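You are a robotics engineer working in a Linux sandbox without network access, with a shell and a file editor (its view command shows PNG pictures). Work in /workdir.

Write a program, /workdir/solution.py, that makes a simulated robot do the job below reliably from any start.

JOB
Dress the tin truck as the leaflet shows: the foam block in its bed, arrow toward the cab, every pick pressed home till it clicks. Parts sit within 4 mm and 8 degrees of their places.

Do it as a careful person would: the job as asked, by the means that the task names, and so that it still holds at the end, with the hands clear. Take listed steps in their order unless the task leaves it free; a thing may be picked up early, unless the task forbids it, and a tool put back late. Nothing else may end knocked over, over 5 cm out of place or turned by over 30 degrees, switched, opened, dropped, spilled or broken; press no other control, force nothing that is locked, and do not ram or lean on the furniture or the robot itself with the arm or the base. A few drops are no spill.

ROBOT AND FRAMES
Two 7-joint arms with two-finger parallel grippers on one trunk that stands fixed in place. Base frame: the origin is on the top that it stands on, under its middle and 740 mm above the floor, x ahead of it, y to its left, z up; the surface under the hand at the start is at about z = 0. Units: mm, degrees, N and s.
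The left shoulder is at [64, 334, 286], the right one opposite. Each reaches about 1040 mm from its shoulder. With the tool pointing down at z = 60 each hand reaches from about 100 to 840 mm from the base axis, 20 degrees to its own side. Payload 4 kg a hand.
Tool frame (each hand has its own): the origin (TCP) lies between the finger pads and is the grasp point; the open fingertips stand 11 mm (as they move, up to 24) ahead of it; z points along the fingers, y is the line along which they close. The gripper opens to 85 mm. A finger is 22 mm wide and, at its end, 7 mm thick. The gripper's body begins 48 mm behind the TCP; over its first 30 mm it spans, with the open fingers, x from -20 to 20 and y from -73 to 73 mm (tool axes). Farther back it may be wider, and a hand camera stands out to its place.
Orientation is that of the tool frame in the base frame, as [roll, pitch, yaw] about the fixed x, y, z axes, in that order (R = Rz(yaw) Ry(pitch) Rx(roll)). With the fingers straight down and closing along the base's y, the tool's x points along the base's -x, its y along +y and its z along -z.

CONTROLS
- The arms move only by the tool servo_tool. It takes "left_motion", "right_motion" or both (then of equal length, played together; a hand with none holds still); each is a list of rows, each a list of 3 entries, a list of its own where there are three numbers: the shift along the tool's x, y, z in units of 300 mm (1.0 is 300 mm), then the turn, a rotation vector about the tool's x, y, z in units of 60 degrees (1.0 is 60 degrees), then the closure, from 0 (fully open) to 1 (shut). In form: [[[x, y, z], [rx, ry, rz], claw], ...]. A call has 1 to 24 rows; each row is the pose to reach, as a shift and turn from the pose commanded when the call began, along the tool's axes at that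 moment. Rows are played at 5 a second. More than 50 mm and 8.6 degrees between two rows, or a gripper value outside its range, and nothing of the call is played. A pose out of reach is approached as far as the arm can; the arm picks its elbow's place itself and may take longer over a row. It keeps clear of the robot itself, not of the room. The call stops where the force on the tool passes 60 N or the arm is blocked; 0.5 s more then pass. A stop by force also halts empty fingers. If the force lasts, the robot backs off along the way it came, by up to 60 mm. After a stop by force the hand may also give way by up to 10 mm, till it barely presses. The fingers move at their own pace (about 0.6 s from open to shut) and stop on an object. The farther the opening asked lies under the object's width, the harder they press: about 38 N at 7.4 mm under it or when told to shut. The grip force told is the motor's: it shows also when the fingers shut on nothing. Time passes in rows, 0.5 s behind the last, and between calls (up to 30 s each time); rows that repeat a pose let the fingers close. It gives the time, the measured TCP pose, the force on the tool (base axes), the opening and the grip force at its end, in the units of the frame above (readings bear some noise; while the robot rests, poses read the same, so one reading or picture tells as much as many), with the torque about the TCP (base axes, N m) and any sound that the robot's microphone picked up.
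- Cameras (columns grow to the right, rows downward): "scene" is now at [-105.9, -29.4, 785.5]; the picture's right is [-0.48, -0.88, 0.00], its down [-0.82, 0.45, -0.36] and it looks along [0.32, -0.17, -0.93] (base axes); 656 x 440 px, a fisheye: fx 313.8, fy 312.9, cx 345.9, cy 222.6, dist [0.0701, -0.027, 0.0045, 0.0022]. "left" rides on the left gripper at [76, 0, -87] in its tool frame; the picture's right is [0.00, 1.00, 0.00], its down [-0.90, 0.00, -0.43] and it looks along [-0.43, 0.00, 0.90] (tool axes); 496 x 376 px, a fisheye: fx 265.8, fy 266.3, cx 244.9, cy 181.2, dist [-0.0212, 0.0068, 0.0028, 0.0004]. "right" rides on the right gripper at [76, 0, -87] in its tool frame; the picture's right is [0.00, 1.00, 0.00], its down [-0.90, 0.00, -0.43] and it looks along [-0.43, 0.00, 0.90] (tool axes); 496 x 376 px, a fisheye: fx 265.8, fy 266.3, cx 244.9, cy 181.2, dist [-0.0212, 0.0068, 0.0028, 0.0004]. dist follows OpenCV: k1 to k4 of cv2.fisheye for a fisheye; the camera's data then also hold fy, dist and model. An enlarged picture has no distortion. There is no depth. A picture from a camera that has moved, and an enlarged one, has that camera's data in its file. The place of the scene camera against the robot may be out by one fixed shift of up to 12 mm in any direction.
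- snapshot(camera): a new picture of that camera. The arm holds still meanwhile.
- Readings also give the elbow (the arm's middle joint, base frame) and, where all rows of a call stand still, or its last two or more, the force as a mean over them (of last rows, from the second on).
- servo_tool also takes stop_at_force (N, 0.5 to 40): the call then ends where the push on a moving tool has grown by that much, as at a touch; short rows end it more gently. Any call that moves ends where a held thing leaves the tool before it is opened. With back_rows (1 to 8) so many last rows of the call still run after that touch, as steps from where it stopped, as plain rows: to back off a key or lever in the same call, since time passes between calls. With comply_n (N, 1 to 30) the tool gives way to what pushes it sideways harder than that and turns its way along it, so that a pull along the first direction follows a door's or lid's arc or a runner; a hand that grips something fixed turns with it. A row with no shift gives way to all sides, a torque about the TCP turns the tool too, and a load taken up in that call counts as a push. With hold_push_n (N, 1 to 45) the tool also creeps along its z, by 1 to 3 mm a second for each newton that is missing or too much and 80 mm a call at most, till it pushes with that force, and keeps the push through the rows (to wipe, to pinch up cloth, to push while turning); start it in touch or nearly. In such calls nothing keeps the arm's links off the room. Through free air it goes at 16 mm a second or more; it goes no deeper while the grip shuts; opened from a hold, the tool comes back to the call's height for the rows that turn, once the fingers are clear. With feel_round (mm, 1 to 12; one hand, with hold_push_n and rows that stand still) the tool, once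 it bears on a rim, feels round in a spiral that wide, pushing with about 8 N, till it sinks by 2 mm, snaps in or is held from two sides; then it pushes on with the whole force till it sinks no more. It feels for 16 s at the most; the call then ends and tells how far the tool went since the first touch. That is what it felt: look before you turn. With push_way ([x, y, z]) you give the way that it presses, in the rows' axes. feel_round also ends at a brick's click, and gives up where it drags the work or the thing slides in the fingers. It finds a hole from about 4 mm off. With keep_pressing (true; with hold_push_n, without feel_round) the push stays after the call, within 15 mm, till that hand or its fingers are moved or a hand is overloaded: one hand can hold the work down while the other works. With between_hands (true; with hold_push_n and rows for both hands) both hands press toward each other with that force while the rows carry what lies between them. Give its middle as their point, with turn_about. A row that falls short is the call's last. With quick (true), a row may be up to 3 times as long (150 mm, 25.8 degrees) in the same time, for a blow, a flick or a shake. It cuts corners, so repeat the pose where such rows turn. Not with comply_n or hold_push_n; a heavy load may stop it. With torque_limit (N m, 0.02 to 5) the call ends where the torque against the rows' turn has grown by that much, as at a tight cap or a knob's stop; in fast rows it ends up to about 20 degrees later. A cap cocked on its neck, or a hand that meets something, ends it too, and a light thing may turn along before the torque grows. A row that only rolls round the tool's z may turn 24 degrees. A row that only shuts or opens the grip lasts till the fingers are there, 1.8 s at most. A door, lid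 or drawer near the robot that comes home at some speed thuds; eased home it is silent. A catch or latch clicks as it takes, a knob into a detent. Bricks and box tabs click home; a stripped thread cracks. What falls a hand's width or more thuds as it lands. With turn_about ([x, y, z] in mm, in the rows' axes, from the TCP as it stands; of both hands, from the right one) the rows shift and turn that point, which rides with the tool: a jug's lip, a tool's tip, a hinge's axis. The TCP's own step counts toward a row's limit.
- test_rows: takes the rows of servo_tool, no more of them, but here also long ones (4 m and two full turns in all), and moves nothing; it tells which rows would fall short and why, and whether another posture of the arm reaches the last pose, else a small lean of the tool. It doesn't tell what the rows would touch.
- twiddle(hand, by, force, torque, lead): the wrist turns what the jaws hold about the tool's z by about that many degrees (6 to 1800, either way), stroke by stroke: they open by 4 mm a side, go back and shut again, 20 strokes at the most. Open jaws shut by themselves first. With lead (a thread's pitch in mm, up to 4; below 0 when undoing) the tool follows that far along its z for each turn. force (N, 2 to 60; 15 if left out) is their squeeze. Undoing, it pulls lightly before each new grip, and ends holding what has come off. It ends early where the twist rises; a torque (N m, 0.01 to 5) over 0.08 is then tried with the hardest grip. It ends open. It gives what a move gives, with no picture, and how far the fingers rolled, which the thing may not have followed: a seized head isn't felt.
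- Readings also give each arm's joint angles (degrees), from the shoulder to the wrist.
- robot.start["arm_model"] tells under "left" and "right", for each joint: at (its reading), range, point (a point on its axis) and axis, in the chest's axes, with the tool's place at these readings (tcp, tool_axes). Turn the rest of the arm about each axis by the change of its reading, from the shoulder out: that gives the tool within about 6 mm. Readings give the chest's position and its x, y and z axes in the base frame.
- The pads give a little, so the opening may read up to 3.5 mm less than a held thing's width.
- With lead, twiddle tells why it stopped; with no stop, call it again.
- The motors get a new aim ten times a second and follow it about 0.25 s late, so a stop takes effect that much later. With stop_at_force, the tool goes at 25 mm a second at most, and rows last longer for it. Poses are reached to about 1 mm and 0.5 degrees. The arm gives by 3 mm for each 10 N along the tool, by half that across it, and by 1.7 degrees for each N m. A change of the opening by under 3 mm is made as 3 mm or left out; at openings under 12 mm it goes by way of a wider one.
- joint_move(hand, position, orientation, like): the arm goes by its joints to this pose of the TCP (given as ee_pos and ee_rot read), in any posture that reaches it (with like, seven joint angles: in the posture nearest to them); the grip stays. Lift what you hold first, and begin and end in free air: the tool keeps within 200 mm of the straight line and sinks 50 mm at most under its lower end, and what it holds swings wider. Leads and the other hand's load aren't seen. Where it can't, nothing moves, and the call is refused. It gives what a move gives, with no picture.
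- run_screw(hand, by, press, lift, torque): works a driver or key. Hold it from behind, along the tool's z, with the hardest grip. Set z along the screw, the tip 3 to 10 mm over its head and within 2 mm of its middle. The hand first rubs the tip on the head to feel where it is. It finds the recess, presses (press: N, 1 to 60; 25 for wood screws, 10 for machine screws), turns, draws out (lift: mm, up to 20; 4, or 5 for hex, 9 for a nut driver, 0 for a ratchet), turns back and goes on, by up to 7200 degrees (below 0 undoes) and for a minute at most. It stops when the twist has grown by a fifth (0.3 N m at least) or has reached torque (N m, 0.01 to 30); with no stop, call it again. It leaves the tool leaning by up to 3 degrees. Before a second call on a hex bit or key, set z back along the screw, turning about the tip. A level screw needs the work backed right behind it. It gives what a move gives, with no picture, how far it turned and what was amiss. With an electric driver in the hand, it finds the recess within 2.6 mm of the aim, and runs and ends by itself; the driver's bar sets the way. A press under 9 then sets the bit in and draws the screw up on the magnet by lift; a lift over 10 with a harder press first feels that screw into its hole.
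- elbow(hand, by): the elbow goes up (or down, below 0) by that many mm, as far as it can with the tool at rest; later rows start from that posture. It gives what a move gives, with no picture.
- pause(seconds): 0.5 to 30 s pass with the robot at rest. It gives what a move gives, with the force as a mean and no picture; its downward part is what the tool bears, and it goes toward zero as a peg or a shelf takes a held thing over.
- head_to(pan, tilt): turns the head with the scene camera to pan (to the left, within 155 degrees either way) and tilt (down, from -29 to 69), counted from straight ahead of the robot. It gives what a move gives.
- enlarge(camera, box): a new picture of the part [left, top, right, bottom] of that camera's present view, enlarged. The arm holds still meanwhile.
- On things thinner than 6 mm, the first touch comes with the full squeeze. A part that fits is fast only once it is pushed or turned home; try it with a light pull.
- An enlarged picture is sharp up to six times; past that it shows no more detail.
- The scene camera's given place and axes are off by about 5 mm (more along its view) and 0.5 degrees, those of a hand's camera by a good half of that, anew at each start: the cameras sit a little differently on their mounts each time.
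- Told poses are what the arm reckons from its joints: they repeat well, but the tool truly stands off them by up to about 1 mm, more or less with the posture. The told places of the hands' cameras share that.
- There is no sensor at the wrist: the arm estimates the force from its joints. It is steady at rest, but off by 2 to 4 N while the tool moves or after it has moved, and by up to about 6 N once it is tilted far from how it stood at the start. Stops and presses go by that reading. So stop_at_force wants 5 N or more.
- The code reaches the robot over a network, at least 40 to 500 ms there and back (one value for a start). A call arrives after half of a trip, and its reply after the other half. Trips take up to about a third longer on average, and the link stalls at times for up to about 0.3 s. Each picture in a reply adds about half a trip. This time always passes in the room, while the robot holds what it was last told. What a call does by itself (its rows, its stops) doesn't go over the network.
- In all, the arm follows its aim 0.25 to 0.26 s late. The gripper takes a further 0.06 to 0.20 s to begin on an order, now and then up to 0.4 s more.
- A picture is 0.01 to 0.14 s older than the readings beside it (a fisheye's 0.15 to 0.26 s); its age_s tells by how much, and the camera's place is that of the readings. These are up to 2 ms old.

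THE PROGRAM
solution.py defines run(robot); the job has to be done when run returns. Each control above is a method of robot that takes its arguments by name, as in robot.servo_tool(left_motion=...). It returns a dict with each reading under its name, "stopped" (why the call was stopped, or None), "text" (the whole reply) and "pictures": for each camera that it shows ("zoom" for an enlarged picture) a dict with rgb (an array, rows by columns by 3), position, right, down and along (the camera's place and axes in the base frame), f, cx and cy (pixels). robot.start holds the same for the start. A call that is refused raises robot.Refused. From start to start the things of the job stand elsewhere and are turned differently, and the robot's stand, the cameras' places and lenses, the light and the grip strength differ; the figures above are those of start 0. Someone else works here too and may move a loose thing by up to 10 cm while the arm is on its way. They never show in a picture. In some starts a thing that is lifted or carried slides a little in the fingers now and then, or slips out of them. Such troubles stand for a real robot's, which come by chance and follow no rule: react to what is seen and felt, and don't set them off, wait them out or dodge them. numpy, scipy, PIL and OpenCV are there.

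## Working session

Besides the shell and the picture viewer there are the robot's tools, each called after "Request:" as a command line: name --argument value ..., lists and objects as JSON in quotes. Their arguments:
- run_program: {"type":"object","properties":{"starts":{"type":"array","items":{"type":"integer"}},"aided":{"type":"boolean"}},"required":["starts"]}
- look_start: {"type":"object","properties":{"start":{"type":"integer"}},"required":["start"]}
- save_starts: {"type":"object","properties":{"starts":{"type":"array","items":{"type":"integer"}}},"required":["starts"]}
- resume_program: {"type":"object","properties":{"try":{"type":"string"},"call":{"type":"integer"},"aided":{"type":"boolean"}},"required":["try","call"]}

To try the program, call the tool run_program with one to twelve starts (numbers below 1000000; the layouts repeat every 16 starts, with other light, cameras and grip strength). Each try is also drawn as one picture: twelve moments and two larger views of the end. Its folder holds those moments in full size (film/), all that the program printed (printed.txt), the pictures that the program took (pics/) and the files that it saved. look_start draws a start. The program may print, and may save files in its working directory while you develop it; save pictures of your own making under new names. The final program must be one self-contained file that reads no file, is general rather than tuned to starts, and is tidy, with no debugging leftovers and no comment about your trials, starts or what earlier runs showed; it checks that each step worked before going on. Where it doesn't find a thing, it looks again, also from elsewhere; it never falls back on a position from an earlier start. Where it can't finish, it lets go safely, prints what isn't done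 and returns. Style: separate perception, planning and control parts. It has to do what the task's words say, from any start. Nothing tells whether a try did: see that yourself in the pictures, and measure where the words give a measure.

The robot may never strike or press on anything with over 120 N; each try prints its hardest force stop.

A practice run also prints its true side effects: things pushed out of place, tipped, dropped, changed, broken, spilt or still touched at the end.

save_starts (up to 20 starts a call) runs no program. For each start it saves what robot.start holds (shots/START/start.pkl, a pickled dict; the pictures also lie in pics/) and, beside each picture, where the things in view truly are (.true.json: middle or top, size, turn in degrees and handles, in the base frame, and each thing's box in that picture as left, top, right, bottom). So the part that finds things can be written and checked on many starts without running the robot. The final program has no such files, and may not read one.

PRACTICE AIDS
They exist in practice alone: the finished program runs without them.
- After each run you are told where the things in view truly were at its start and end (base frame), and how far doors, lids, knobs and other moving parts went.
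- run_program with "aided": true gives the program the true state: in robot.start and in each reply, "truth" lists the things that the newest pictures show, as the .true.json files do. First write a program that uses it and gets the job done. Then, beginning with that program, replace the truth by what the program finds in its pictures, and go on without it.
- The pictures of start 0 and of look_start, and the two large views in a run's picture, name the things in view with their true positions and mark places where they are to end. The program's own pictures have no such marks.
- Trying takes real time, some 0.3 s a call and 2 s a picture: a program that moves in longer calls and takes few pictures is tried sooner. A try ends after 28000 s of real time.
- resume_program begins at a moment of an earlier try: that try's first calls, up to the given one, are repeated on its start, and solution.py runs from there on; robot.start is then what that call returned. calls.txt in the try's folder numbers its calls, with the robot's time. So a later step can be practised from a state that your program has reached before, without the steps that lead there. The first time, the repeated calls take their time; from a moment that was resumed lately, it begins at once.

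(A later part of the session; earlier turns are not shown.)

```bash
cd /workdir; cat src/54_grips.py; grep -n "def foam_by_heads" -A32 src/42_large.py
```

```text
# =============================================================================
# Planning: how to take a pick, pass it between the hands, and bring it to its hole
# =============================================================================

STAND_OFF, LIFT = 55.0, 70.0
HANDOVER_COST = 6.0
MEETING_SPOTS = np.array([(x, y, z) for x, z in ((170, 230), (200, 320), (330, 330)) for y in (-130, 0, 110)], float)


@dataclass(eq=False)
class Grip:
    """A way to hold a pick."""
    part: str             # "stem", a round "head", or the "face" of a flat one
    tool: np.ndarray      # the tool's pose in the pick's frame
    width: float          # of what lies between the fingers
    opening: float        # of the fingers as they come
    bite: float           # how far the fingertips reach past the middle of that
    cost: float

    @property
    def release(self):
        """The opening that lets the pick go."""
        return max(self.width + 6, 14)

    @property
    def middle(self):
        """The middle of what is gripped, in the tool frame."""
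        return (fingertip(self.width) - self.bite) * Z


@dataclass(eq=False)
class Taking:
    hand: str
    grip: Grip
    departure: np.ndarray    # the shifts that bring the pick clear
    cost: float


@dataclass(eq=False)
class Insertion:
    frame: np.ndarray        # of the pick when it is home
    short: float             # how far short of home the fingers let it go
    cost: float


def make_grip(part, height, lean, roll, width, opening, bite, cost):
    """The hand leans from the pick's axis toward its x; at a lean above zero the camera is on the tip's side."""
    tool = turn(Z, roll) @ shift(height * Z) @ turn(Y, lean) @ turn(X, 180) @ shift((bite - fingertip(width)) * Z)
    return Grip(part, tool, width, opening, bite, cost)


def spun(grip, rolls):
    return [replace(grip, tool=tool) for tool in turn(Z, rolls) @ grip.tool]


@functools.lru_cache(maxsize=None)
def planting_grips(kind):
    """Grips on the head from which the tip can be seen and guided."""
    if kind.flat:
        return [make_grip("face", kind.top - (13 if kind is SIGN else 22), lean, roll, kind.girth, 24, 9,
                          abs(lean - 10) / 25) for lean in (-30, -15, 0, 15, 30, 45) for roll in (0, 180)]
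    return [make_grip("head", kind.head, lean, 0, kind.girth, kind.girth + 14, 9, abs(lean - 28) / 12)
            for lean in (18, 28, 38, 48)]


@functools.lru_cache(maxsize=None)
def passing_grips(kind):
    """Grips, at one roll, that serve to hand a pick on."""
    grips = [make_grip("stem", height, lean, 0, 5, opening, 10,
                       abs(abs(lean) - 90) / 30 + 0.5 * (height < 0 and kind.flat) + toll)
             for height in kind.bare for lean in np.outer([-1, 1], [55, 70, 80, 90, 100, 110, 125]).ravel()
             for opening, toll in ((22, 0), (14, 2), (10, 5))]
    if not kind.flat:
        grips += [make_grip("head", kind.head, lean, 0, kind.girth, kind.girth + spare, 10, 0.5 + 2 * (spare < 10))
                  for lean in (-135, -115, -90, -65, -35, 0, 65, 90, 115, 135) for spare in (14, 8)]
    return grips


def spares_pick(kind, grip, tools):
    """Whether the hand, at these poses in a pick's frame, touches nothing of it but what it grips."""
    if grip.part != "stem":
        return np.ones(len(tools), bool)
    thick = World(balls={"pick": kind.balls[kind.balls[:, 3] > 2.5]})
    return thick.room(place_balls(tools, hand_balls(grip.width)), 3, table=False) > 0


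def backed(tools, distances):
    """The tool poses drawn back along their fingers, as (pose, distance)."""
    return tools[..., None, :, :] @ shift(-np.outer(distances, Z))


def departures(world, pick):
    """The best shifts over the table, none included, after which a pick can be lifted, and their costs."""
    heading = np.degrees(np.arctan2(pick.frame[1, 2], pick.frame[0, 2]))
    sides = turn(Z, heading + np.arange(0, 360, 22.5))[:, :3, 0]
    stretches = [0 * Z]
    if not pick.standing:
        stretches += [side * length + 1.5 * Z for length in (20, 40, 60, 85, 120, 170) for side in sides]
    rises = np.outer(np.arange(0, 1.6 * LIFT, 6), Z)
    ways = np.array([np.vstack([np.linspace(0 * Z, stretch, 13), stretch + rises]) for stretch in stretches])
    gaps = world.gaps(place_balls(shift(ways), pick.balls), 10, table=False)
    scrape = np.maximum(0, np.minimum(gaps[:, :1], 4) - gaps).max((1, 2))
    costs = 0.03 * np.linalg.norm(stretches, axis=1) + scrape
    best = [k for k in np.argsort(costs) if scrape[k] < scrape.min() + 7][:12]
    return np.array(stretches)[best], costs[best]


def grips_in_reach(world, hand, pick, grip):
    """The rolls of a grip that fit a resting pick, as (cost, grip) pairs; the bite gives way to the table."""
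    kind, (solid, loose) = pick.kind, world.split()
    level = np.degrees(np.arctan2(pick.frame[2, 1], pick.frame[2, 0]))
    rolls = np.zeros(1) if grip.part == "face" else level + np.arange(0, 360, 6)
    tools = pick.frame @ turn(Z, rolls) @ grip.tool
    tools = tools[tools[:, 2, 2] < -0.15]
    back = np.maximum(0, 0.6 - world.headroom(place_balls(tools, hand_balls(grip.width)))) / -tools[:, 2, 2]
    back += np.maximum(0, -1 - world.headroom(place_balls(tools, hand_balls(grip.opening))) + back * tools[:, 2, 2])
    tools, bites = tools @ shift(-np.outer(back, Z)), grip.bite - back
    joints = posture(hand, backed(tools, [0, STAND_OFF]))
    corner = bites * abs(grip.tool[2, 0]) + FINGER_HALF_WIDTH * abs(grip.tool[2, 2])    # past the pick's axis
    good = ((corner > 2.5 if grip.part == "stem" else bites > 4.5) & (joint_room(joints).min(1) > 3)
            & (effort(joints[:, 0], joints[:, 1]) < 1))
    good[good] = spares_pick(kind, grip, inverse(pick.frame) @ tools[good])
    tools, bites, joints = tools[good], bites[good], joints[good]
    balls = place_balls(backed(tools, [0, 10, 22, 36, STAND_OFF]), hand_balls(grip.opening))
    room, slack = (part.room(balls, 12, table=False).min(1) for part in (solid, loose))
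    costs = (grip.cost + 0.5 * np.maximum(0, 9 - room) + np.maximum(0, 4 - room) + 0.6 * np.maximum(0, 6 - slack)
             + 0.8 * np.maximum(0, 6 - bites) + posture_cost(joints).max(1) + 2 * (1 + tools[:, 2, 2]) ** 2)
    return [(costs[k], replace(grip, tool=inverse(pick.frame) @ tools[k], bite=bites[k], cost=0.0))
            for k in np.flatnonzero((room > -0.5) & (slack > -3))]


def takings(world, pick):
    """Ways of taking a resting pick that differ from each other, the cheapest first."""
    found, solid, (stretches, tolls) = [], world.split()[0], departures(world, pick)
    ways = stretches[:, None] * [[0.25], [0.5], [0.75], [1], [1], [1], [1]] + np.outer([0, 0, 0, 0, 1, 2, 3], LIFT / 3 * Z)
    for hand in HANDS:
        options = [option for grip in passing_grips(pick.kind) + planting_grips(pick.kind)
                   for option in grips_in_reach(world, hand, pick, grip)]
        taken = np.zeros((0, 4, 4))
        for cost, grip in sorted(options, key=lambda option: option[0])[:400]:
            distance, angle = apart(taken, grip.tool)
            tool = pick.frame @ grip.tool
            if (np.any((distance < 14) & (angle < 14)) or len(taken) >= 24
                    or not reachable(world, hand, backed(tool, [0, STAND_OFF]), 3.0, 8.0)[0].all()):
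                continue
            carried = shift(ways) @ tool
            free = ((solid.room(place_balls(carried, hand_balls(grip.width)), 3, table=False).min(1) > 0.5)
                    & reachable(world, hand, carried[:, [3, -1]], 3.0, 8.0)[0].all(1))
            if free.any():
                found.append(Taking(hand, grip, ways[free.argmax(), [3, -1]], cost + tolls[free.argmax()]))
                taken = np.concatenate([taken, grip.tool[None]])
    return sorted(found, key=lambda taking: taking.cost)


def best_insertion(world, hand, kind, grip, hole, start=None):
    """The best way to bring a pick so held into the hole, or None."""
    if grip.part == "stem" or grip.tool[2, 2] > -0.55:
        return None
    frames = hole @ turn(Z, np.array([0.0, 180.0]) if kind.flat else np.arange(0, 360, 7.5))
    good, joints = reachable(world, hand, shift(np.outer([-6, 90], Z)) @ (frames @ grip.tool)[:, None], 6.0)
    good = good.all(1) & (effort(joints[:, 0], joints[:, 1]) < 1)
    frames, joints, best = frames[good], joints[good], None
    for depth, toll in [(kind.foot, 0)] if kind.flat else [(21, 0), (17, 0.5), (14, 1.5), (11, 4)]:
        tools = shift((kind.foot - depth) * Z) @ frames @ grip.tool
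        coming = place_balls(shift(np.outer([0, 10, 22, 36, 55, 80], Z)) @ tools[:, None], hand_balls(grip.width))
        going = place_balls(backed(tools, [0, 10, 22, 36]), hand_balls(grip.release))
        room = world.room(np.concatenate([coming, going], 1), 10).min(1)
        costs = toll + 0.7 * np.maximum(0, 6 - room) + posture_cost(joints).max(1)
        if start is not None:
            costs += 0.2 * effort(start, joints[:, 0])
        for k in np.flatnonzero(room > 0.5):
            if best is None or costs[k] < best.cost:
                best = Insertion(frames[k], kind.foot - depth, costs[k])
    return best


def pressing_poses(kind, hole):
    """Tool poses whose fingertips rest on a round pick that is home, their costs, and the fingers' gap."""
    gap = 22 if kind in (CREAM, PINK) else 0
    leans = np.array([0.0, -8, 8])
    tools = turn(Z, ROLLS)[:, None] @ turn(Y, leans) @ turn(X, 180)
    return hole @ shift(kind.head * Z) @ tools @ shift((kind.head - kind.top - fingertip(gap)) * Z), np.abs(leans), gap


def handover_room(giver, takers):
    """The room between two hands on one pick while the second comes and the first goes, for each taker's grip."""
    tools, taker = np.array([grip.tool for grip in takers]), takers[0]
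    going = place_balls(backed(giver.tool, [0, 15, 35]), hand_balls(giver.release + 4))
    giving = np.vstack([place_balls(giver.tool, hand_balls(giver.width)), *going])
    taking = np.vstack([hand_balls(taker.width),
                        *place_balls(shift(-np.outer([0, 15, 35], Z)), hand_balls(taker.opening))])
    fingers = World(balls={"giver": giving[giving[:, 3] < 12]}).room(place_balls(tools, taking[taking[:, 3] < 12]), 12, False)
    return np.minimum(fingers, np.minimum(ball_room(place_balls(tools, taking[taking[:, 3] >= 12]), giving),
                                          ball_room(place_balls(tools, taking), giving[giving[:, 3] >= 12])))


def find_meeting(world, hand, kind, giver, taker, starts, used=()):
    """The pick's frame at which the other hand can best take it over, or None. `starts` are the arms' joints."""
    frames = shift(MEETING_SPOTS)[:, None] @ attitudes(120, 18, 360) @ shift(-kind.head * Z)
    frames = frames.reshape(-1, 4, 4)
    frames = frames[((frames @ giver.tool)[:, 2, 2] < 0.2) & ((frames @ taker.tool)[:, 2, 2] < 0.2)]
    for side, grip in ((hand, giver), (OTHER[hand], taker)):
        frames = frames[joint_room(posture(side, frames @ grip.tool)) > 10]
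    costs = 0.006 * frames[:, 2, 3] + staleness(hand, frames @ giver.tool, used)
    for side, grip in ((hand, giver), (OTHER[hand], taker)):
        joints = posture(side, frames @ grip.tool)
        costs += 0.4 * effort(starts[side], joints) + posture_cost(joints) + (frames @ grip.tool @ CAMERA_MOUNT)[:, 2, 2]
    order = np.argsort(costs)[:600]
    for part in np.array_split(frames[order], 10):
        arms, good = [], np.ones(len(part), bool)
        for side, grip in ((hand, giver), (OTHER[hand], taker)):
            tools = backed(part @ grip.tool, [0, STAND_OFF + 20])
            reach, joints = reachable(world, side, tools, 8.0, 30.0)
            hands = place_balls(tools, hand_balls(grip.opening))
            good &= reach.all(1) & (effort(joints[:, 0], joints[:, 1]) < 1) & (world.room(hands).min(1) > 35)
            arms.append((arm_balls(side, joints[:, 0])[1], hands[:, 0]))
        (links, gripper), (other_links, other_gripper) = arms
        good &= ball_room(links, np.concatenate([other_links, other_gripper], 1)) > 30
        good &= (ball_room(gripper, other_links) > 30) & (world.room(place_balls(part, kind.balls)) > 35)
        if good.any():
            return part[good.argmax()]
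    return None


class Relay:
    """Finds the chain of grips that leads from a pick's first grip to its hole."""

    def __init__(self, world, kind, hole, starts):
        self.world, self.kind, self.hole, self.starts = world, kind, hole, starts
        self.last = {}
        for hand in HANDS:
            ways = [(grip, best_insertion(world, hand, kind, grip, hole)) for grip in planting_grips(kind)]
            self.last[hand] = [replace(grip, cost=grip.cost + way.cost) for grip, way in ways if way]

    def takers(self, giver, grips, rolls):
        """Those of the grips, at their best rolls, that can take over from `giver`; the cheapest first."""
        found = []
        for grip in grips:
            turned = spun(grip, rolls)
            room = handover_room(giver, turned)
            spread = angle_between(giver.tool[:3, 2], np.array([other.tool[:3, 2] for other in turned]))
            costs = grip.cost + HANDOVER_COST + 0.4 * np.maximum(0, 12 - room) + 0.03 * np.abs(spread - 105)
            found += [replace(turned[k], cost=costs[k]) for k in np.argsort(costs + 99 * (room < 3))[:2] if room[k] >= 3]
        return sorted(found, key=lambda grip: grip.cost)

    def chains(self, hand, grip, handovers):
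        """Lists of the grips that may follow `grip` with that many handovers, with their costs."""
        if handovers == 0:
            way = best_insertion(self.world, hand, self.kind, grip, self.hole) if sees_tip(self.kind, grip) else None
            return [(way.cost, [])] if way else []
        if handovers == 1:
            rolls = np.zeros(1) if self.kind.flat else ROLLS
            return [(taker.cost, [taker]) for taker in self.takers(grip, self.last[OTHER[hand]], rolls)[:4]]
        middles = [middle for middle in passing_grips(self.kind) if middle.cost < 0.6
                   and spares_pick(self.kind, middle, middle.tool[None])[0]]
        return [(middle.cost + cost, [middle, *rest]) for middle in self.takers(grip, middles, ROLLS[::2])[:4]
                for cost, rest in self.chains(OTHER[hand], middle, 1)[:2]]

    def can_meet(self, hand, grips):
        for giver, taker in zip(grips, grips[1:]):
            if find_meeting(self.world, hand, self.kind, giver, taker, self.starts) is None:
                return False
            hand = OTHER[hand]
        return True

    def best(self, options):
        """The best of some takings (None if none leads to the hole), and the grips that follow it."""
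        best = (np.inf, None, None)
        for handovers in range(3):
            hopeful = [option for option in options if option.cost + handovers * HANDOVER_COST < best[0]]
            hopeful = [option for hand in HANDS for part in ("stem", "head", "face") for option in
                       [one for one in hopeful if (one.hand, one.grip.part) == (hand, part)][:(24, 8, 3)[handovers]]]
            chains = [(option.cost + cost, option, rest) for option in hopeful
                      for cost, rest in self.chains(option.hand, option.grip, handovers)]
            for cost, option, rest in sorted(chains, key=lambda item: item[0])[:12]:
                if cost < best[0] and self.can_meet(option.hand, [option.grip, *rest]):
                    best = (cost, option, rest)
        return best[1:]


def sees_tip(kind, grip):
    """Whether a grip leaves the stem in the view of the hand's own camera."""
    eye = (grip.tool @ CAMERA_MOUNT)[:3, 3]
    return kind.flat or angle_between(eye - kind.head * Z, Z) > 50
238:def foam_by_heads(picture, foam, home):
239-    """A rough new frame of the foam if the heads of the picks that are `home` show it far off; else None."""
240-    heads = [(kind.colour, HOLES[index] + kind.head * Z) for index, kind in home.items() if not kind.flat]
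241-    if len(heads) < 3 or angle_between(picture.eye - foam[:3, 3], Z) > 30:
242-        return None
243-    steps = grid(np.arange(-120, 121, 6), np.arange(-120, 121, 6), [-10, 0, 10])
244-    frames, blur = foam @ upright(*steps.T), 14 * picture.pixels_per_mm(foam[:3, 3])
245-    match = sum(np.nan_to_num(look_up(picture.map(colour, blur), picture.project(place(frames, head))), nan=0.15)
246-                for colour, head in heads)
247-    near = np.hypot(steps[:, 0], steps[:, 1]) < 15
248-    return frames[match.argmax()] if match.max() > match[near].max() + 0.8 else None
249-
250-
251-def calibrate(sightings, foam):
252-    """Correct the mount of the camera that saw the resting foam from several sides.
253-
254-    Gives the foam's frame and the typical miss.
255-    """
256-    def misses(steps):
257-        return np.concatenate([ring_misses(picture, rings, foam @ nudge(steps[:6]), picture.told @ nudge(steps[6:]))
258-                               for picture, rings in sightings])
259-
260-    slack = np.array([50, 50, 50, 3, 3, 20, 3, 3, 4, 0.4, 0.4, 0.4])
261-    steps = least_squares(lambda steps: np.append(misses(steps) / 1.5, steps / slack), np.zeros(12)).x
262-    sightings[0][0].camera.mount = nudge(steps[6:])
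263-    return foam @ nudge(steps[:6]), float(np.sqrt(np.mean(misses(steps) ** 2)))
```

```bash
cd /workdir; cat src/50_world.py src/56_room.py src/46_scene.py
```

```text
# =============================================================================
# Planning: obstacles and routes
# =============================================================================

class World:
    """What the arms must keep clear of: the table, the wall, and named groups of boxes and balls."""

    def __init__(self, boxes=(), balls=()):
        self.boxes, self.balls = dict(boxes), dict(balls)    # name: (frame, boxes) and name: balls

    def without(self, *names):
        return World(*({name: item for name, item in group.items() if name not in names}
                       for group in (self.boxes, self.balls)))

    def split(self):
        """The world without its loose picks, and the loose picks alone."""
        loose = {name: balls for name, balls in self.balls.items() if name.startswith("loose")}
        return self.without(*loose), World(balls=loose)

    def plus(self, **balls):
        return World(self.boxes, {**self.balls, **balls})

    def gaps(self, balls, enough=60.0, table=True):
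        """Each ball's distance to the nearest obstacle, up to `enough`."""
        flat = balls.reshape(-1, 4).astype(np.float32)
        points, radius = flat[:, :3], flat[:, 3]
        gap = np.minimum(WALL_Y - points[:, 1], radius + enough)
        if table:
            gap = np.minimum(gap, points[:, 2])
        reach = (radius + enough) ** 2
        for frame, boxes in self.boxes.values():
            local = place(inverse(frame), points).astype(np.float32)
            near = np.flatnonzero(outside_box(local, boxes[:, 0::2].min(0), boxes[:, 1::2].max(0)) < reach)
            for box in boxes:
                gap[near] = np.minimum(gap[near], box_distance(local[near], box[0::2], box[1::2]))
        for group in self.balls.values():
            low, high = (group[:, :3] - group[:, 3:]).min(0), (group[:, :3] + group[:, 3:]).max(0)
            near = np.flatnonzero(outside_box(points, low, high) < reach)
            for part in np.array_split(near, len(near) // 8000 + 1):
                gap[part] = np.minimum(gap[part], (cdist(points[part], group[:, :3]) - group[:, 3]).min(1))
        return (gap - radius).reshape(balls.shape[:-1])

    def room(self, balls, enough=60.0, table=True):
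        return self.gaps(balls, enough, table).min(-1)

    def headroom(self, balls):
        """How far the lowest of the balls is above the table or the rack under it."""
        floor = np.zeros(balls.shape[:-1])
        for frame, (box,) in (self.boxes[name] for name in RACKS if name in self.boxes):
            floor[(np.abs(place(inverse(frame), balls[..., :3])[..., :2]) < box[[1, 3]]).all(-1)] = box[5] + 1
        return (balls[..., 2] - balls[..., 3] - floor).min(-1)

    def depth(self, origins, rays):
        """How far rays run before they meet a box or a ball."""
        origins = np.broadcast_to(origins, rays.shape)
        depth = np.full(rays.shape[:-1], np.inf)
        for frame, boxes in self.boxes.values():
            start, along = place(inverse(frame), origins)[..., None, :], (rays @ frame[:3, :3])[..., None, :] + 1e-9
            low, high = (boxes[:, 0::2] - start) / along, (boxes[:, 1::2] - start) / along
            enter, leave = np.minimum(low, high).max(-1), np.maximum(low, high).min(-1)
            depth = np.minimum(depth, np.where((enter < leave) & (enter > 0), enter, np.inf).min(-1))
        for balls in self.balls.values():
            depth = np.minimum(depth, ball_depth(balls, origins, rays))
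        return depth


def ball_depth(balls, origins, rays):
    """How far rays run before they meet a ball; balls round a ray's origin don't count."""
    centres = balls[:, :3]
    along = rays @ centres.T - (origins * rays).sum(-1, keepdims=True)
    outside = ((centres ** 2).sum(1) - balls[:, 3] ** 2 - 2 * origins @ centres.T
               + (origins * origins).sum(-1, keepdims=True))
    meets = (along > 0) & (outside > 0) & (along ** 2 > outside)
    return np.where(meets, along - np.sqrt(np.abs(along ** 2 - outside)), np.inf).min(-1)


def outside_box(points, low, high):
    """Squared distance of points from a box."""
    over = points - np.clip(points, low.astype(points.dtype), high.astype(points.dtype))
    return np.einsum("ij,ij->i", over, over)


def box_distance(points, low, high):
    over = np.maximum(low - points, points - high)
    return np.linalg.norm(np.maximum(over, 0), axis=1) + np.minimum(over.max(1), 0)


def ball_room(some, others):
    """Distance between two sets of balls, for stacks of them."""
    a, b = some[..., :3], others[..., :3]
    square = (a * a).sum(-1)[..., :, None] + (b * b).sum(-1)[..., None, :] - 2 * a @ np.swapaxes(b, -1, -2)
    return (np.sqrt(np.maximum(square, 0)) - some[..., :, None, 3] - others[..., None, :, 3]).min((-1, -2))


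def link_room(world, hand, joints):
    """Room round the arm's links, and between the gripper and the arms."""
    tool, links = arm_balls(hand, joints)
    bulk = place_balls(tool, HAND_BULK)
    return np.min([world.without(hand + " column").room(links), WALL_Y - ELBOW_BULK - links[..., 5, 1],
                   ball_room(bulk, links[..., :5, :]) + 10, ball_room(links[..., 9:, :], column_balls(hand)) + 10,
                   ball_room(np.concatenate([links, bulk], -2), parked_upper_arm(OTHER[hand])) - 10], 0)


def reachable(world, hand, tools, joint_margin=4.0, link_margin=15.0):
    """Which tool poses the arm can take, and its joint angles there."""
    joints = posture(hand, tools)
    wrist = tools[..., :3, 3] - HAND_LENGTH * tools[..., :3, 2] - SHOULDER[hand]
    good = np.array((joint_room(joints) > joint_margin) & (np.hypot(wrist[..., 0], wrist[..., 1]) > 90))
    good[good] = link_room(world, hand, joints[good]) > link_margin
    return good, joints


def effort(start, joints):
    """Roughly the seconds that it takes from one posture to another."""
    change = np.abs(joints - start)
    return (change.max(-1) + 0.3 * change.sum(-1)) / 60


def posture_cost(joints):
    return 0.1 * np.maximum(0, 20 - joint_room(joints)) + 0.05 * np.maximum(0, np.abs(joints[..., 0]) - 85)


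def waypoints(hand, start, goal):
    """Postures by which a detour may lead: over and behind its ends, and scattered round the straight way."""
    ends = np.array([start, goal])
    tools = forward(hand, ends)[0]
    near = posture(hand, np.array([shift(rise * Z) @ tools @ shift(-back * Z)
                                   for rise in (0, 70, 150, 240) for back in (0, 60)][1:]))
    random = np.random.default_rng(0)
    shares = np.clip(random.uniform(-0.15, 1.15, (900, 7)), 0, 1)
    far = start + (goal - start) * shares + random.normal(size=shares.shape) * DETOUR_SPREAD
    joints = np.vstack([*near, far])
    return joints[joint_room(joints) > 3]


def short_legs(world, hand, start, goal, balls):
    """The ends of the legs of an even move, the shorter the less room there is: on a long leg the robot may stray."""
    length = np.abs(goal - start).max()
    joints = np.linspace(start, goal, int(length / 3) + 2)[1:]
    longest = np.maximum(30, 0.7 * world.room(place_balls(forward(hand, joints)[0], balls), 130))
    progress = np.cumsum(length / len(joints) / longest)
    marks = np.linspace(0, progress[-1], int(progress[-1]) + 2)[1:-1]
    return [*joints[np.searchsorted(progress, marks)], goal]


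def plan_route(world, hand, start, goal, balls, margin=30.0):
    """The postures along a free way from one to another; `balls` are the gripper and its load."""
    def has_room(joints):
        wanted = np.minimum(first + 0.5 * np.abs(joints - start).max(1), last + 0.5 * np.abs(joints - goal).max(1))
        return room(joints) >= np.minimum(margin, wanted - 3)

    def room(joints):
        tools = forward(hand, joints)[0]
        return np.minimum(world.room(place_balls(tools, balls), margin + 1), link_room(world, hand, joints))

    def leg(a, b, step):
        return np.linspace(nodes[a], nodes[b], int(np.abs(nodes[a] - nodes[b]).max() / step) + 2)

    @functools.lru_cache(maxsize=None)
    def is_free(a, b):
        joints = leg(a, b, 2.5)
        return all(has_room(joints[k::4]).all() for k in (1, 3, 0, 2) if k < len(joints))

    nodes = np.array([start, goal])
    first, last = room(nodes)
    if last < 0:
        raise NoWay(f"no room for the {hand} arm at its goal")
    if not is_free(0, 1):
        vias = waypoints(hand, start, goal)
        nodes = np.vstack([nodes, vias[has_room(vias)][:160]])
    lengths = effort(nodes[:, None], nodes) + 0.5
    for _ in range(700):
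        onward, legs, node = dijkstra(lengths, indices=1, return_predecessors=True)[1], [], 0
        while onward[node] >= 0:
            legs.append((node, onward[node]))
            node = onward[node]
        blocked = next((ends for ends in legs if not is_free(*ends)), None)
        if not legs:
            break
        if blocked is None:
            return [end for a, b in legs for end in short_legs(world, hand, nodes[a], nodes[b], balls)]
        lengths[blocked] = lengths[blocked[::-1]] = np.inf
    raise NoWay(f"no free way for the {hand} arm")
# =============================================================================
# Planning: making room
# =============================================================================

ROLL_DISTANCES = (-25, 25, -50, 50, -80, 80, -110, 110, -140, 140)
PUSH_HEIGHT, PUSH_RUN_UP = 100.0, 22.0
SHOVE, SHOVE_GAP = 36.0, 50.0    # how far the long rack may be pushed aside, and the gap of the fingers that do it


def can_push(scene, name, step):
    """Whether a thing can be pushed by a step, and a little farther, without running into anything."""
    boxes = BOXES[name]
    corners = np.vstack([grid(box[0:2], box[2:4], box[4:6], [0]) for box in boxes])
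    others = World({other: item for other, item in scene.fixtures().boxes.items() if other not in (name, "foam")})

    def gaps(frame):
        return np.array([others.room(place_balls(frame, corners), 5, False),
                         *(World({name: (frame, boxes)}).room(pick.balls, 5, False) for pick in scene.loose)])

    frames = shift(np.linspace(0 * step, step + 8 * unit(step), 8)) @ scene.frames[name]
    feet = place(frames[-1], corners[corners[:, 2] == 0, :3])
    needed = np.minimum(gaps(frames[0]), 3) - 1.5
    return over_table(scene.table, *feet.T[:2], 30).all() and all((gaps(frame) >= needed).all() for frame in frames[1:])


def pushing_pose(scene, hand, start, distance):
    """The tool pose at which shut fingers touch the truck to push it that far, with its cost; else (None, inf)."""
    truck, way, balls = scene.frames["truck"], np.sign(distance), hand_balls(0)
    wall = TRUCK_BOXES[0, 0] if way > 0 else TRUCK_BOXES[2, 1]
    tools = turn(X, [-30, -15, 0, 15, 30])[:, None, None] @ turn(Y, way * np.array([-25, -40, -55]))[:, None] @ turn(Z, ROLLS[::3])
    tools = (shift(PUSH_HEIGHT * Z) @ tools @ turn(X, 180) @ shift(-fingertip(0) * Z)).reshape(-1, 4, 4)
    local = place_balls(tools, balls)
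    ahead = way * local[..., 0] + local[..., 3]
    tips = ahead[:, local[0, :, 3] < 1].max(1)
    tools = (truck @ shift(np.outer(wall - way * tips, X)) @ tools)[ahead.max(1) < tips + 1]
    ways = shift(np.outer([-PUSH_RUN_UP * way, distance / 2, distance], truck[:3, 0])) @ tools[:, None]
    still = scene.world().without("truck", "foam", *(f"home {index}" for index in scene.home))
    good = reachable(still, hand, ways, 6.0)[0].all(1) & (still.room(place_balls(ways, balls)).min(1) > 15)
    goal, cost = best_pose(scene.world(), hand, start, ways[:, 0], np.where(good, 0, np.inf), balls, PUSH_RUN_UP - 6)
    return goal if goal is None else shift(PUSH_RUN_UP * way * truck[:3, 0]) @ goal, cost


def shoving_pose(scene, hand, start, step):
    """The tool pose beside the long rack from which the fingers can push it by a step, with its cost; else (None, inf)."""
    rack, world, balls = scene.frames["long rack"], scene.world(), hand_balls(SHOVE_GAP)
    side = np.sign(step @ rack[:3, 1])
    spots = grid([-50, -25, 0, 25, 50], -side * (LONG_RACK[0, 3] + np.arange(14, 34, 3)), [24])
    leans = np.array([0, 8, 16, 24, 32])
    tools = (rack @ shift(spots)[:, None, None] @ turn(X, -side * leans)[:, None] @ turn(Z, [90, 270]) @ turn(X, 180)
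             @ shift(-fingertip(SHOVE_GAP) * Z))
    room = world.room(place_balls(backed(tools, [0, 20, 40, STAND_OFF]), balls), 8).min(-1)
    good = reachable(world, hand, shift(step) @ tools)[0] & (room > 2)
    costs = 0.03 * np.abs(spots[:, :1, None]) + 0.05 * leans[:, None] - 0.6 * room + np.where(good, 0, np.inf)
    return best_pose(world, hand, start, tools, costs, balls, 2)


def drag_steps(scene, pick):
    """The steps by which a flat pick on the table can be drawn out head first; those into the freest space first."""
    if not pick.kind.flat or pick.head[2] > 12:
        return []
    sides = turn(Z, np.array([0, -30, 30, -60, 60]))[:, :3, :3] @ unit(pick.frame[:3, 2] * (1, 1, 0))
    steps = np.vstack([60 * sides, 100 * sides])
    ways = place_balls(shift(np.linspace(0 * steps, steps, 11, axis=1)), pick.balls)
    room = scene.lacking(pick).world().room(ways, 30, table=False)
    good = (room.min(1) > min(room[0, 0], 2) - 2) & over_table(scene.table, *(pick.head + steps).T[:2], 50)
    return [steps[k] for k in np.argsort(-room[:, -1], kind="stable") if good[k]]


def dragging_pose(scene, hand, start, pick, step):
    """The tool pose at which shut fingers rest on a flat pick to drag it by a step, with its cost; else (None, inf)."""
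    world, balls, leans = scene.lacking(pick).world(), hand_balls(0), np.array([-45, -30, -15, 15, 30, 45])
    corners = np.outer(np.sign(leans), FINGER_HALF_WIDTH * X) + fingertip(0) * Z
    spots = pick.head * (1, 1, 0) + np.outer([0, 0.2], pick.frame[:3, 2] * (pick.kind.top - pick.kind.head) * (2, 2, 0))
    tools = (shift(spots + pick.kind.girth * Z)[:, None, None] @ turn(Z, ROLLS)[:, None] @ turn(Y, leans)
             @ turn(X, 180) @ shift(-corners))
    ways = np.concatenate([backed(tools, [STAND_OFF, 25]), shift(np.outer([0, 0.5, 1], step)) @ tools[..., None, :, :]], -3)
    room = world.room(place_balls(ways, balls), 15, table=False).min(-1)
    good = reachable(world, hand, ways)[0].all(-1) & (room > 3)
    return best_pose(world, hand, start, tools, np.where(good, 0.03 * np.abs(leans) - 0.4 * room, np.inf), balls, 2)


def laying_poses(scene, kind, grip):
    """Tool poses just over free parts of the table, at which a held pick can be let go, and their costs."""
    tools = (turn(Z, ROLLS[::2])[:, None] @ turn(Y, np.arange(-60, 61, 20)) @ turn(X, 180)).reshape(-1, 4, 4)
    picks = tools @ inverse(grip.tool)
    balls = np.concatenate([place_balls(tools, hand_balls(grip.release + 4)), place_balls(picks, kind.balls)], 1)
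    lowest = (balls[..., 2] - balls[..., 3]).min(1)
    middles, heads = place(picks, (kind.top - kind.foot) / 2 * Z), place(picks, kind.head * Z)
    spots = grid(np.arange(40, 600, 30), np.arange(-800, 280, 30), [0])
    spots = spots[over_table(scene.table, *spots.T[:2], 85)]
    room = scene.world().gaps(np.column_stack([spots + 20 * Z, 0 * spots[:, 0]]), 120, False)
    spots, room = spots[np.argsort(-room)[:60]], -np.sort(-room)[:60]
    tools = shift(spots[:, None] - middles * (1, 1, 0) - np.outer(lowest, Z)) @ tools
    return tools, 0.1 * (120 - room[:, None]) + 0.15 * (heads[:, 2] - lowest)
# =============================================================================
# Perception: what is known about the table
# =============================================================================

BOXES = {"truck": TRUCK_BOXES, "easel": EASEL_BOXES, "foam": FOAM_BOXES,
         **{name: boxes for name, (boxes, _) in RACKS.items()}}
UNSURVEYED = np.array([(-300, 800, -1100, 400, 0, 270.0)])


@dataclass(eq=False)
class Scene:
    """The frames of the large things, the loose picks, and the picks that are home."""
    table: np.ndarray = None
    frames: dict = field(default_factory=dict)
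    loose: list = field(default_factory=list)
    home: dict = field(default_factory=dict)    # hole: kind
    loaded: bool = False                        # whether the foam is in the bed

    def read_survey(self, pictures):
        """Find the large things; gives the names of those that are still missing."""
        self.table = find_table(pictures)
        found = {"truck": find_truck(pictures, self.table), "foam": find_foam(pictures), "easel": find_easel(pictures),
                 **{name: find_rack(pictures, boxes[0]) for name, (boxes, _) in RACKS.items()}}
        self.frames.update({name: frame for name, frame in found.items() if frame is not None})
        return [name for name in BOXES if name not in self.frames]

    def bed(self):
        """Where the foam belongs."""
        return self.frames["truck"] @ shift(BED_FLOOR)

    def move_foam(self, foam):
        """Note a new place of the foam. The truck under it rolls along, but leaves its track only if it must."""
        if self.loaded:
            along, across, _ = place(inverse(self.bed()), foam[:3, 3])
            self.frames["truck"] = self.frames["truck"] @ shift(along * X)
            if abs(across) > BED_PLAY + 2 or apart(self.bed(), foam)[1] > 5:
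                self.frames["truck"] = upright(*place(foam, -BED_FLOOR)[:2], yaw_of(foam))
        self.frames["foam"] = foam

    def pushed(self, name, step):
        """The scene as it would be with a rack or the loaded truck pushed by a step."""
        names = (name, "foam") if name == "truck" else (name,)
        return replace(self, frames={**self.frames, **{name: shift(step) @ self.frames[name] for name in names}})

    def rolled(self, distance):
        return self.pushed("truck", distance * self.frames["truck"][:3, 0])

    def lacking(self, pick):
        """The scene as it would be without a loose pick."""
        return replace(self, loose=[other for other in self.loose if other is not pick])

    def hole(self, index):
        return self.frames["foam"] @ shift(HOLES[index])

    def free_holes(self):
        return [index for index in range(len(HOLES)) if index not in self.home]

    def missing(self):
        """The kinds of the picks that are neither home nor known to lie about."""
        kinds = [LEAFLET[index][0] for index in self.free_holes()]
        for pick in self.loose:
            if pick.kind in kinds:
                kinds.remove(pick.kind)
        return kinds

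    def fixtures(self):
        """Everything but the arms and the loose picks."""
        boxes = {name: (frame, BOXES[name]) for name, frame in self.frames.items()}
        balls = {"mast": HEAD_MAST, **{hand + " column": column_balls(hand) for hand in HANDS},
                 **{f"home {index}": place_balls(self.hole(index), kind.balls) for index, kind in self.home.items()}}
        return World(boxes if self.table is not None else {"unsurveyed": (np.eye(4), UNSURVEYED)}, balls)

    def world(self):
        return self.fixtures().plus(**{f"loose {k}": pick.balls for k, pick in enumerate(self.loose)})

    def seats(self):
        """The frames of all holes in which a loose pick may stand."""
        racks = [self.frames[name] @ shift(hole) for name, (_, holes) in RACKS.items() if name in self.frames
                 for hole in holes]
        return racks + [self.hole(index) @ shift(5 * Z) for index in self.free_holes() if self.loaded]

    def screens(self):
        """The fixtures, with a margin round the thin picks that are home: what shows there is no loose pick."""
        return self.fixtures().plus(**{f"home {index}": place_balls(self.hole(index), kind.balls + (0, 0, 0, 10))
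                                       for index, kind in self.home.items() if kind.flat})

    def plausible(self, point):
        """Whether a part of a loose pick can be there."""
        return (over_table(self.table, *point[:2], -45)
                and self.screens().without(*RACKS).room(np.array([[*point, 0]]), table=False) > -3)

    def find(self, kinds, pictures, drift):
        return find_picks(kinds, pictures, self.screens(), self.seats(), self.plausible, drift, self.loose)
```

```bash
cd /workdir; awk '$1>=740 && $1<=900' runs/032_start71/log.txt | grep -v "inhand\|truth" | cut -c1-210 | head -60
```

```text
 747.8 #369 p79  = examine (<cream pumpkin [449. -99.  24.] ax[ 53 -84   9] s0.73 sp1.1 err[-0.3  0.9  1.2] dt1(t84)>,()) 
 747.8 #369 p79  make_room <cream pumpkin [449. -99.  24.] ax[ 53 -84   9] s0.73 sp1.1 err[-0.3  0.9  1.2] dt1(t84)> 5 None
 747.8 #369 p79  = make_room False cpu7
 747.8 #369 p79 !! plant no way to bring the cream pumpkin to its hole
 747.8 #369 p79 PRINT setback: no way to bring the cream pumpkin to its hole
 747.8 #369 p79 plant 5
 747.8 #369 p79  examine <cream pumpkin [449. -99.  24.] ax[ 53 -84   9] s0.73 sp1.1 err[-0.3  0.9  1.2] dt1(t84)>
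 762.0 #373 p81  = examine (<cream pumpkin [449. -99.  24.] ax[ 53 -84  10] s0.73 sp1.2 err[-0.7  1.2  1.1] dt1(t84)>,()) 
 762.0 #373 p81  make_room <cream pumpkin [449. -99.  24.] ax[ 53 -84  10] s0.73 sp1.2 err[-0.7  1.2  1.1] dt1(t84)> 5 None
 762.0 #373 p81  = make_room False cpu8
 762.0 #373 p81 !! plant no way to bring the cream pumpkin to its hole
 762.0 #373 p81 PRINT setback: no way to bring the cream pumpkin to its hole
 762.0 #373 p81 plant 5
 762.0 #373 p81  examine <cream pumpkin [449. -99.  24.] ax[ 53 -84  10] s0.73 sp1.2 err[-0.7  1.2  1.1] dt1(t84)>
 776.8 #377 p83  = examine (<cream pumpkin [449. -99.  24.] ax[ 54 -84  11] s0.67 sp1.4 err[-0.1  0.5  1.8] dt-0(t84)>,()) 
 776.8 #377 p83  = best_taking <left <head z24 lean90 bite4.9 op64> c1.9 dep[0. 0. 0.]> 
 776.8 #377 p83  take <cream pumpkin [449. -99.  24.] ax[ 54 -84  11] s0.67 sp1.4 err[-0.1  0.5  1.8] dt-0(t84)> <left <head z24 lean90 bite4.9 op64> c1.9 dep[0. 0. 0.]> ()
 780.1 #378 p83     . l [456.2  13.6 110.3] F [ 2.  -2.9 -0.1] gap 64.0 0.1  
 794.2 #384 p83   aim_again left <cream pumpkin [449. -99.  24.] ax[ 54 -84  11] s0.67 sp1.4 err[-0.1  0.5  1.8] dt-0(t84)> <head z24 lean90 bite4.9 op64> ()
 794.2 #385 p84   = aim_again [[ 465.3 -103.5   37.9] z[-45 -39 -80] x[-54  84 -11]] 
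 796.5 #386 p84     . l [476.2 -93.5  57.7] F [ 0.  -2.2  0.3] gap 64.0 0.2  
 798.6 #387 p84     . l [ 465.  -103.5   37.4] F [ 0.4 -0.6  2.4] gap 64.0 0.0  
 800.5 #388 p84     . l [ 465.3 -103.8   38.9] F [-1.  -2.6  4.8] gap 49.1 19.4  
 804.4 #389 p84     . l [ 465.4 -103.2  107.9] F [ 1.  -2.2  0.4] gap 49.1 19.7  
 804.4 #389 p84  hand_over <head z24 lean18 bite9.0 op64>
 806.8 #390 p84     . r [ 247.6 -337.3  247. ] F [ 1.1  0.7 -1.8] gap 64.0 0.0  
 812.7 #392 p84   joint_move right [-23.   3.  10. 120. -29.  73.  24.] [-31.   3.   1. 120. -29.  72.  23.] None None
 814.6 #393 p84   measure
 817.7 #396 p86     . r [ 328.3 -163.1  349. ] F [ 1.3  0.4 -0.9] gap 64.0 0.2  
 820.0 #397 p86     . r [ 328.8 -143.4  335.4] F [1.9 1.  0.3] gap 64.0 0.0  
 822.0 #398 p86     . r [ 328.7 -143.1  335.8] F [2.  0.6 1. ] gap 48.9 19.2  
 823.5 #399 p86     . l [ 332.4 -121.1  343.4] F [ 0.8 -0.9 -0.5] gap 60.1 0.0  
 825.6 #400 p86  show 5
 835.5 #405 p87   follow_foam True [ 0.1 -0.9 -0.2] 0.0 [ 247.2 -271.4   46.5]
 835.5 #405 p87  = show True 
 835.5 #405 p87  measure
 835.5 #407 p89  insert 5
 840.5 #409 p89     . r [ 251.8 -284.8  229.4] F [-0.4 -0.3 -0.3] gap 48.9 19.0  
 841.7 #410 p89     . r [ 252.1 -284.1  222.9] F [-0.1  1.6  0. ] gap 48.9 19.3  
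 846.2 #411 p89     . r [ 252.3 -283.4  209.2] F [ 1.9 -0.5 -0.4] gap 48.9 19.3  
 847.9 #412 p89     . r [ 251.4 -283.6  201. ] F [ 0.8  1.  -0.7] gap 48.9 19.4  
 847.9 #412 p89  = insert <ins yaw45 short3 c0.1> 
 849.5 #413 p89    . r [ 251.3 -283.6  201. ] F [ 0.7  1.  -0.7] gap 56.4 0.0  
 851.3 #414 p89  press_round <cream pumpkin [ 248. -285.  173.] ax[  0   0 100] s0.00 sp9.0 err[ 1.7 -0.6  4. ] dt0(t0)> 5
 854.6 #416 p89     . r [ 247.9 -284.6  275.1] F [ 1.   0.6 -1.7] gap 22.4 0.1  
 856.9 #417 p89     . r [ 247.9 -284.7  237.6] F [1.2 1.7 0.6] gap 22.4 0.0  
 856.9 #417 p89   push_home right [[ 247.9 -284.7  225.2] z[   0    0 -100] x[97 26  0]]
 859.4 #418 p89      . r [ 248.5 -284.2  226. ] F [ 0.6  1.5 10.3] gap 22.4 0.5  
 860.4 #419 p89      . r [ 248.2 -284.6  225.2] F [-0.9  1.5 11.9] gap 22.9 0.9  snap
 861.3 #420 p89   = push_home True 
 862.5 #421 p89 plant 6
 862.5 #421 p89  examine <pink pumpkin [ 156. -718.   21.] ax[-98  12  13] s0.66 sp4.8 err[-0.3 -2.  -4.9] dt-2(t84)>
 865.1 #422 p89   joint_move right [-20.   2.   7. 122.  10.  56.   4.] [-26.   3.  -0. 122.  11.  56.   3.] None None
 879.4 #431 p92  = examine (<pink pumpkin [ 156. -716.   27.] ax[-99  11  10] s0.86 sp0.7 err[-0.4 -0.   0.1] dt0(t84)>,()) 
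 879.4 #431 p92  = best_taking <right <stem z-18 lean90 bite10.0 op22> c0.0 dep[0. 0. 0.]> 
 879.4 #431 p92  take <pink pumpkin [ 156. -716.   27.] ax[-99  11  10] s0.86 sp0.7 err[-0.4 -0.   0.1] dt0(t84)> <right <stem z-18 lean90 bite10.0 op22> c0.0 dep[0. 0. 0.]> ()
 886.5 #433 p92   aim_again right <pink pumpkin [ 156. -716.   27.] ax[-99  11  10] s0.86 sp0.7 err[-0.4 -0.   0.1] dt0(t84)> <stem z-18 lean90 bite10.0 op22> ()
 886.5 #434 p93   = aim_again [[ 186.3 -724.    37.2] z[ -6  32 -95] x[ 99 -11 -10]] 
 888.9 #435 p93     . r [ 187.8 -731.9   60.9] F [ 0.7  1.1 -0.3] gap 22.4 0.0  
 891.0 #436 p93     . r [ 186.5 -723.8   36.8] F [2.  1.5 0.5] gap 22.4 0.0  
```

```bash
cd /workdir; grep -n "PRINT" runs/032_start7[16]/log.txt runs/032_start66/log.txt runs/032_start70/log.txt| cut -c1-170
```

```text
runs/032_start71/log.txt:245: 747.8 #369 p79 PRINT setback: no way to bring the cream pumpkin to its hole
runs/032_start71/log.txt:252: 762.0 #373 p81 PRINT setback: no way to bring the cream pumpkin to its hole
runs/032_start71/log.txt:367:1025.6 #504 p103 PRINT setback: the red leaf is hard to make out in the hand
runs/032_start71/log.txt:384:1030.4 #508 p105 PRINT setback: the red leaf is hard to make out in the hand
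runs/032_start71/log.txt:401:1038.8 #512 p107 PRINT setback: the red leaf is hard to make out in the hand
runs/032_start71/log.txt:418:1043.9 #516 p109 PRINT setback: the red leaf is hard to make out in the hand
runs/032_start71/log.txt:437:1056.4 #522 p111 PRINT setback: the red leaf is hard to make out in the hand
runs/032_start71/log.txt:454:1072.6 #527 p113 PRINT setback: the red leaf is hard to make out in the hand
runs/032_start71/log.txt:471:1079.9 #531 p115 PRINT setback: the red leaf is hard to make out in the hand
runs/032_start71/log.txt:489:1092.1 #538 p117 PRINT setback: the red leaf is hard to make out in the hand
runs/032_start71/log.txt:507:1101.6 #543 p119 PRINT setback: the red leaf is hard to make out in the hand
runs/032_start71/log.txt:524:1113.3 #549 p121 PRINT setback: the red leaf is hard to make out in the hand
runs/032_start76/log.txt:398:1062.5 #521 p101 PRINT setback: the red leaf has slipped out of the fingers
runs/032_start76/log.txt:423:1113.5 #547 p107 PRINT setback: the red leaf has slipped out of the fingers
runs/032_start66/log.txt:90: 302.2 #161 p48 PRINT setback: the orange blossom has slipped out of the fingers
runs/032_start66/log.txt:438:1052.5 #570 p114 PRINT setback: the red leaf has slipped out of the fingers
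runs/032_start66/log.txt:454:1090.0 #589 p117 PRINT setback: the fingers missed the pick
runs/032_start66/log.txt:504:1168.0 #629 p125 PRINT setback: the grip does not suit the hole
runs/032_start66/log.txt:567:1268.5 #686 p132 PRINT setback: the red leaf missed its hole
runs/032_start66/log.txt:602:1314.0 #715 p135 PRINT setback: the red leaf missed its hole
runs/032_start66/log.txt:622:1319.5 #721 p138 PRINT setback: the grip does not suit the hole
runs/032_start70/log.txt:455:1143.3 #615 p110 PRINT setback: no free way for the left arm
```

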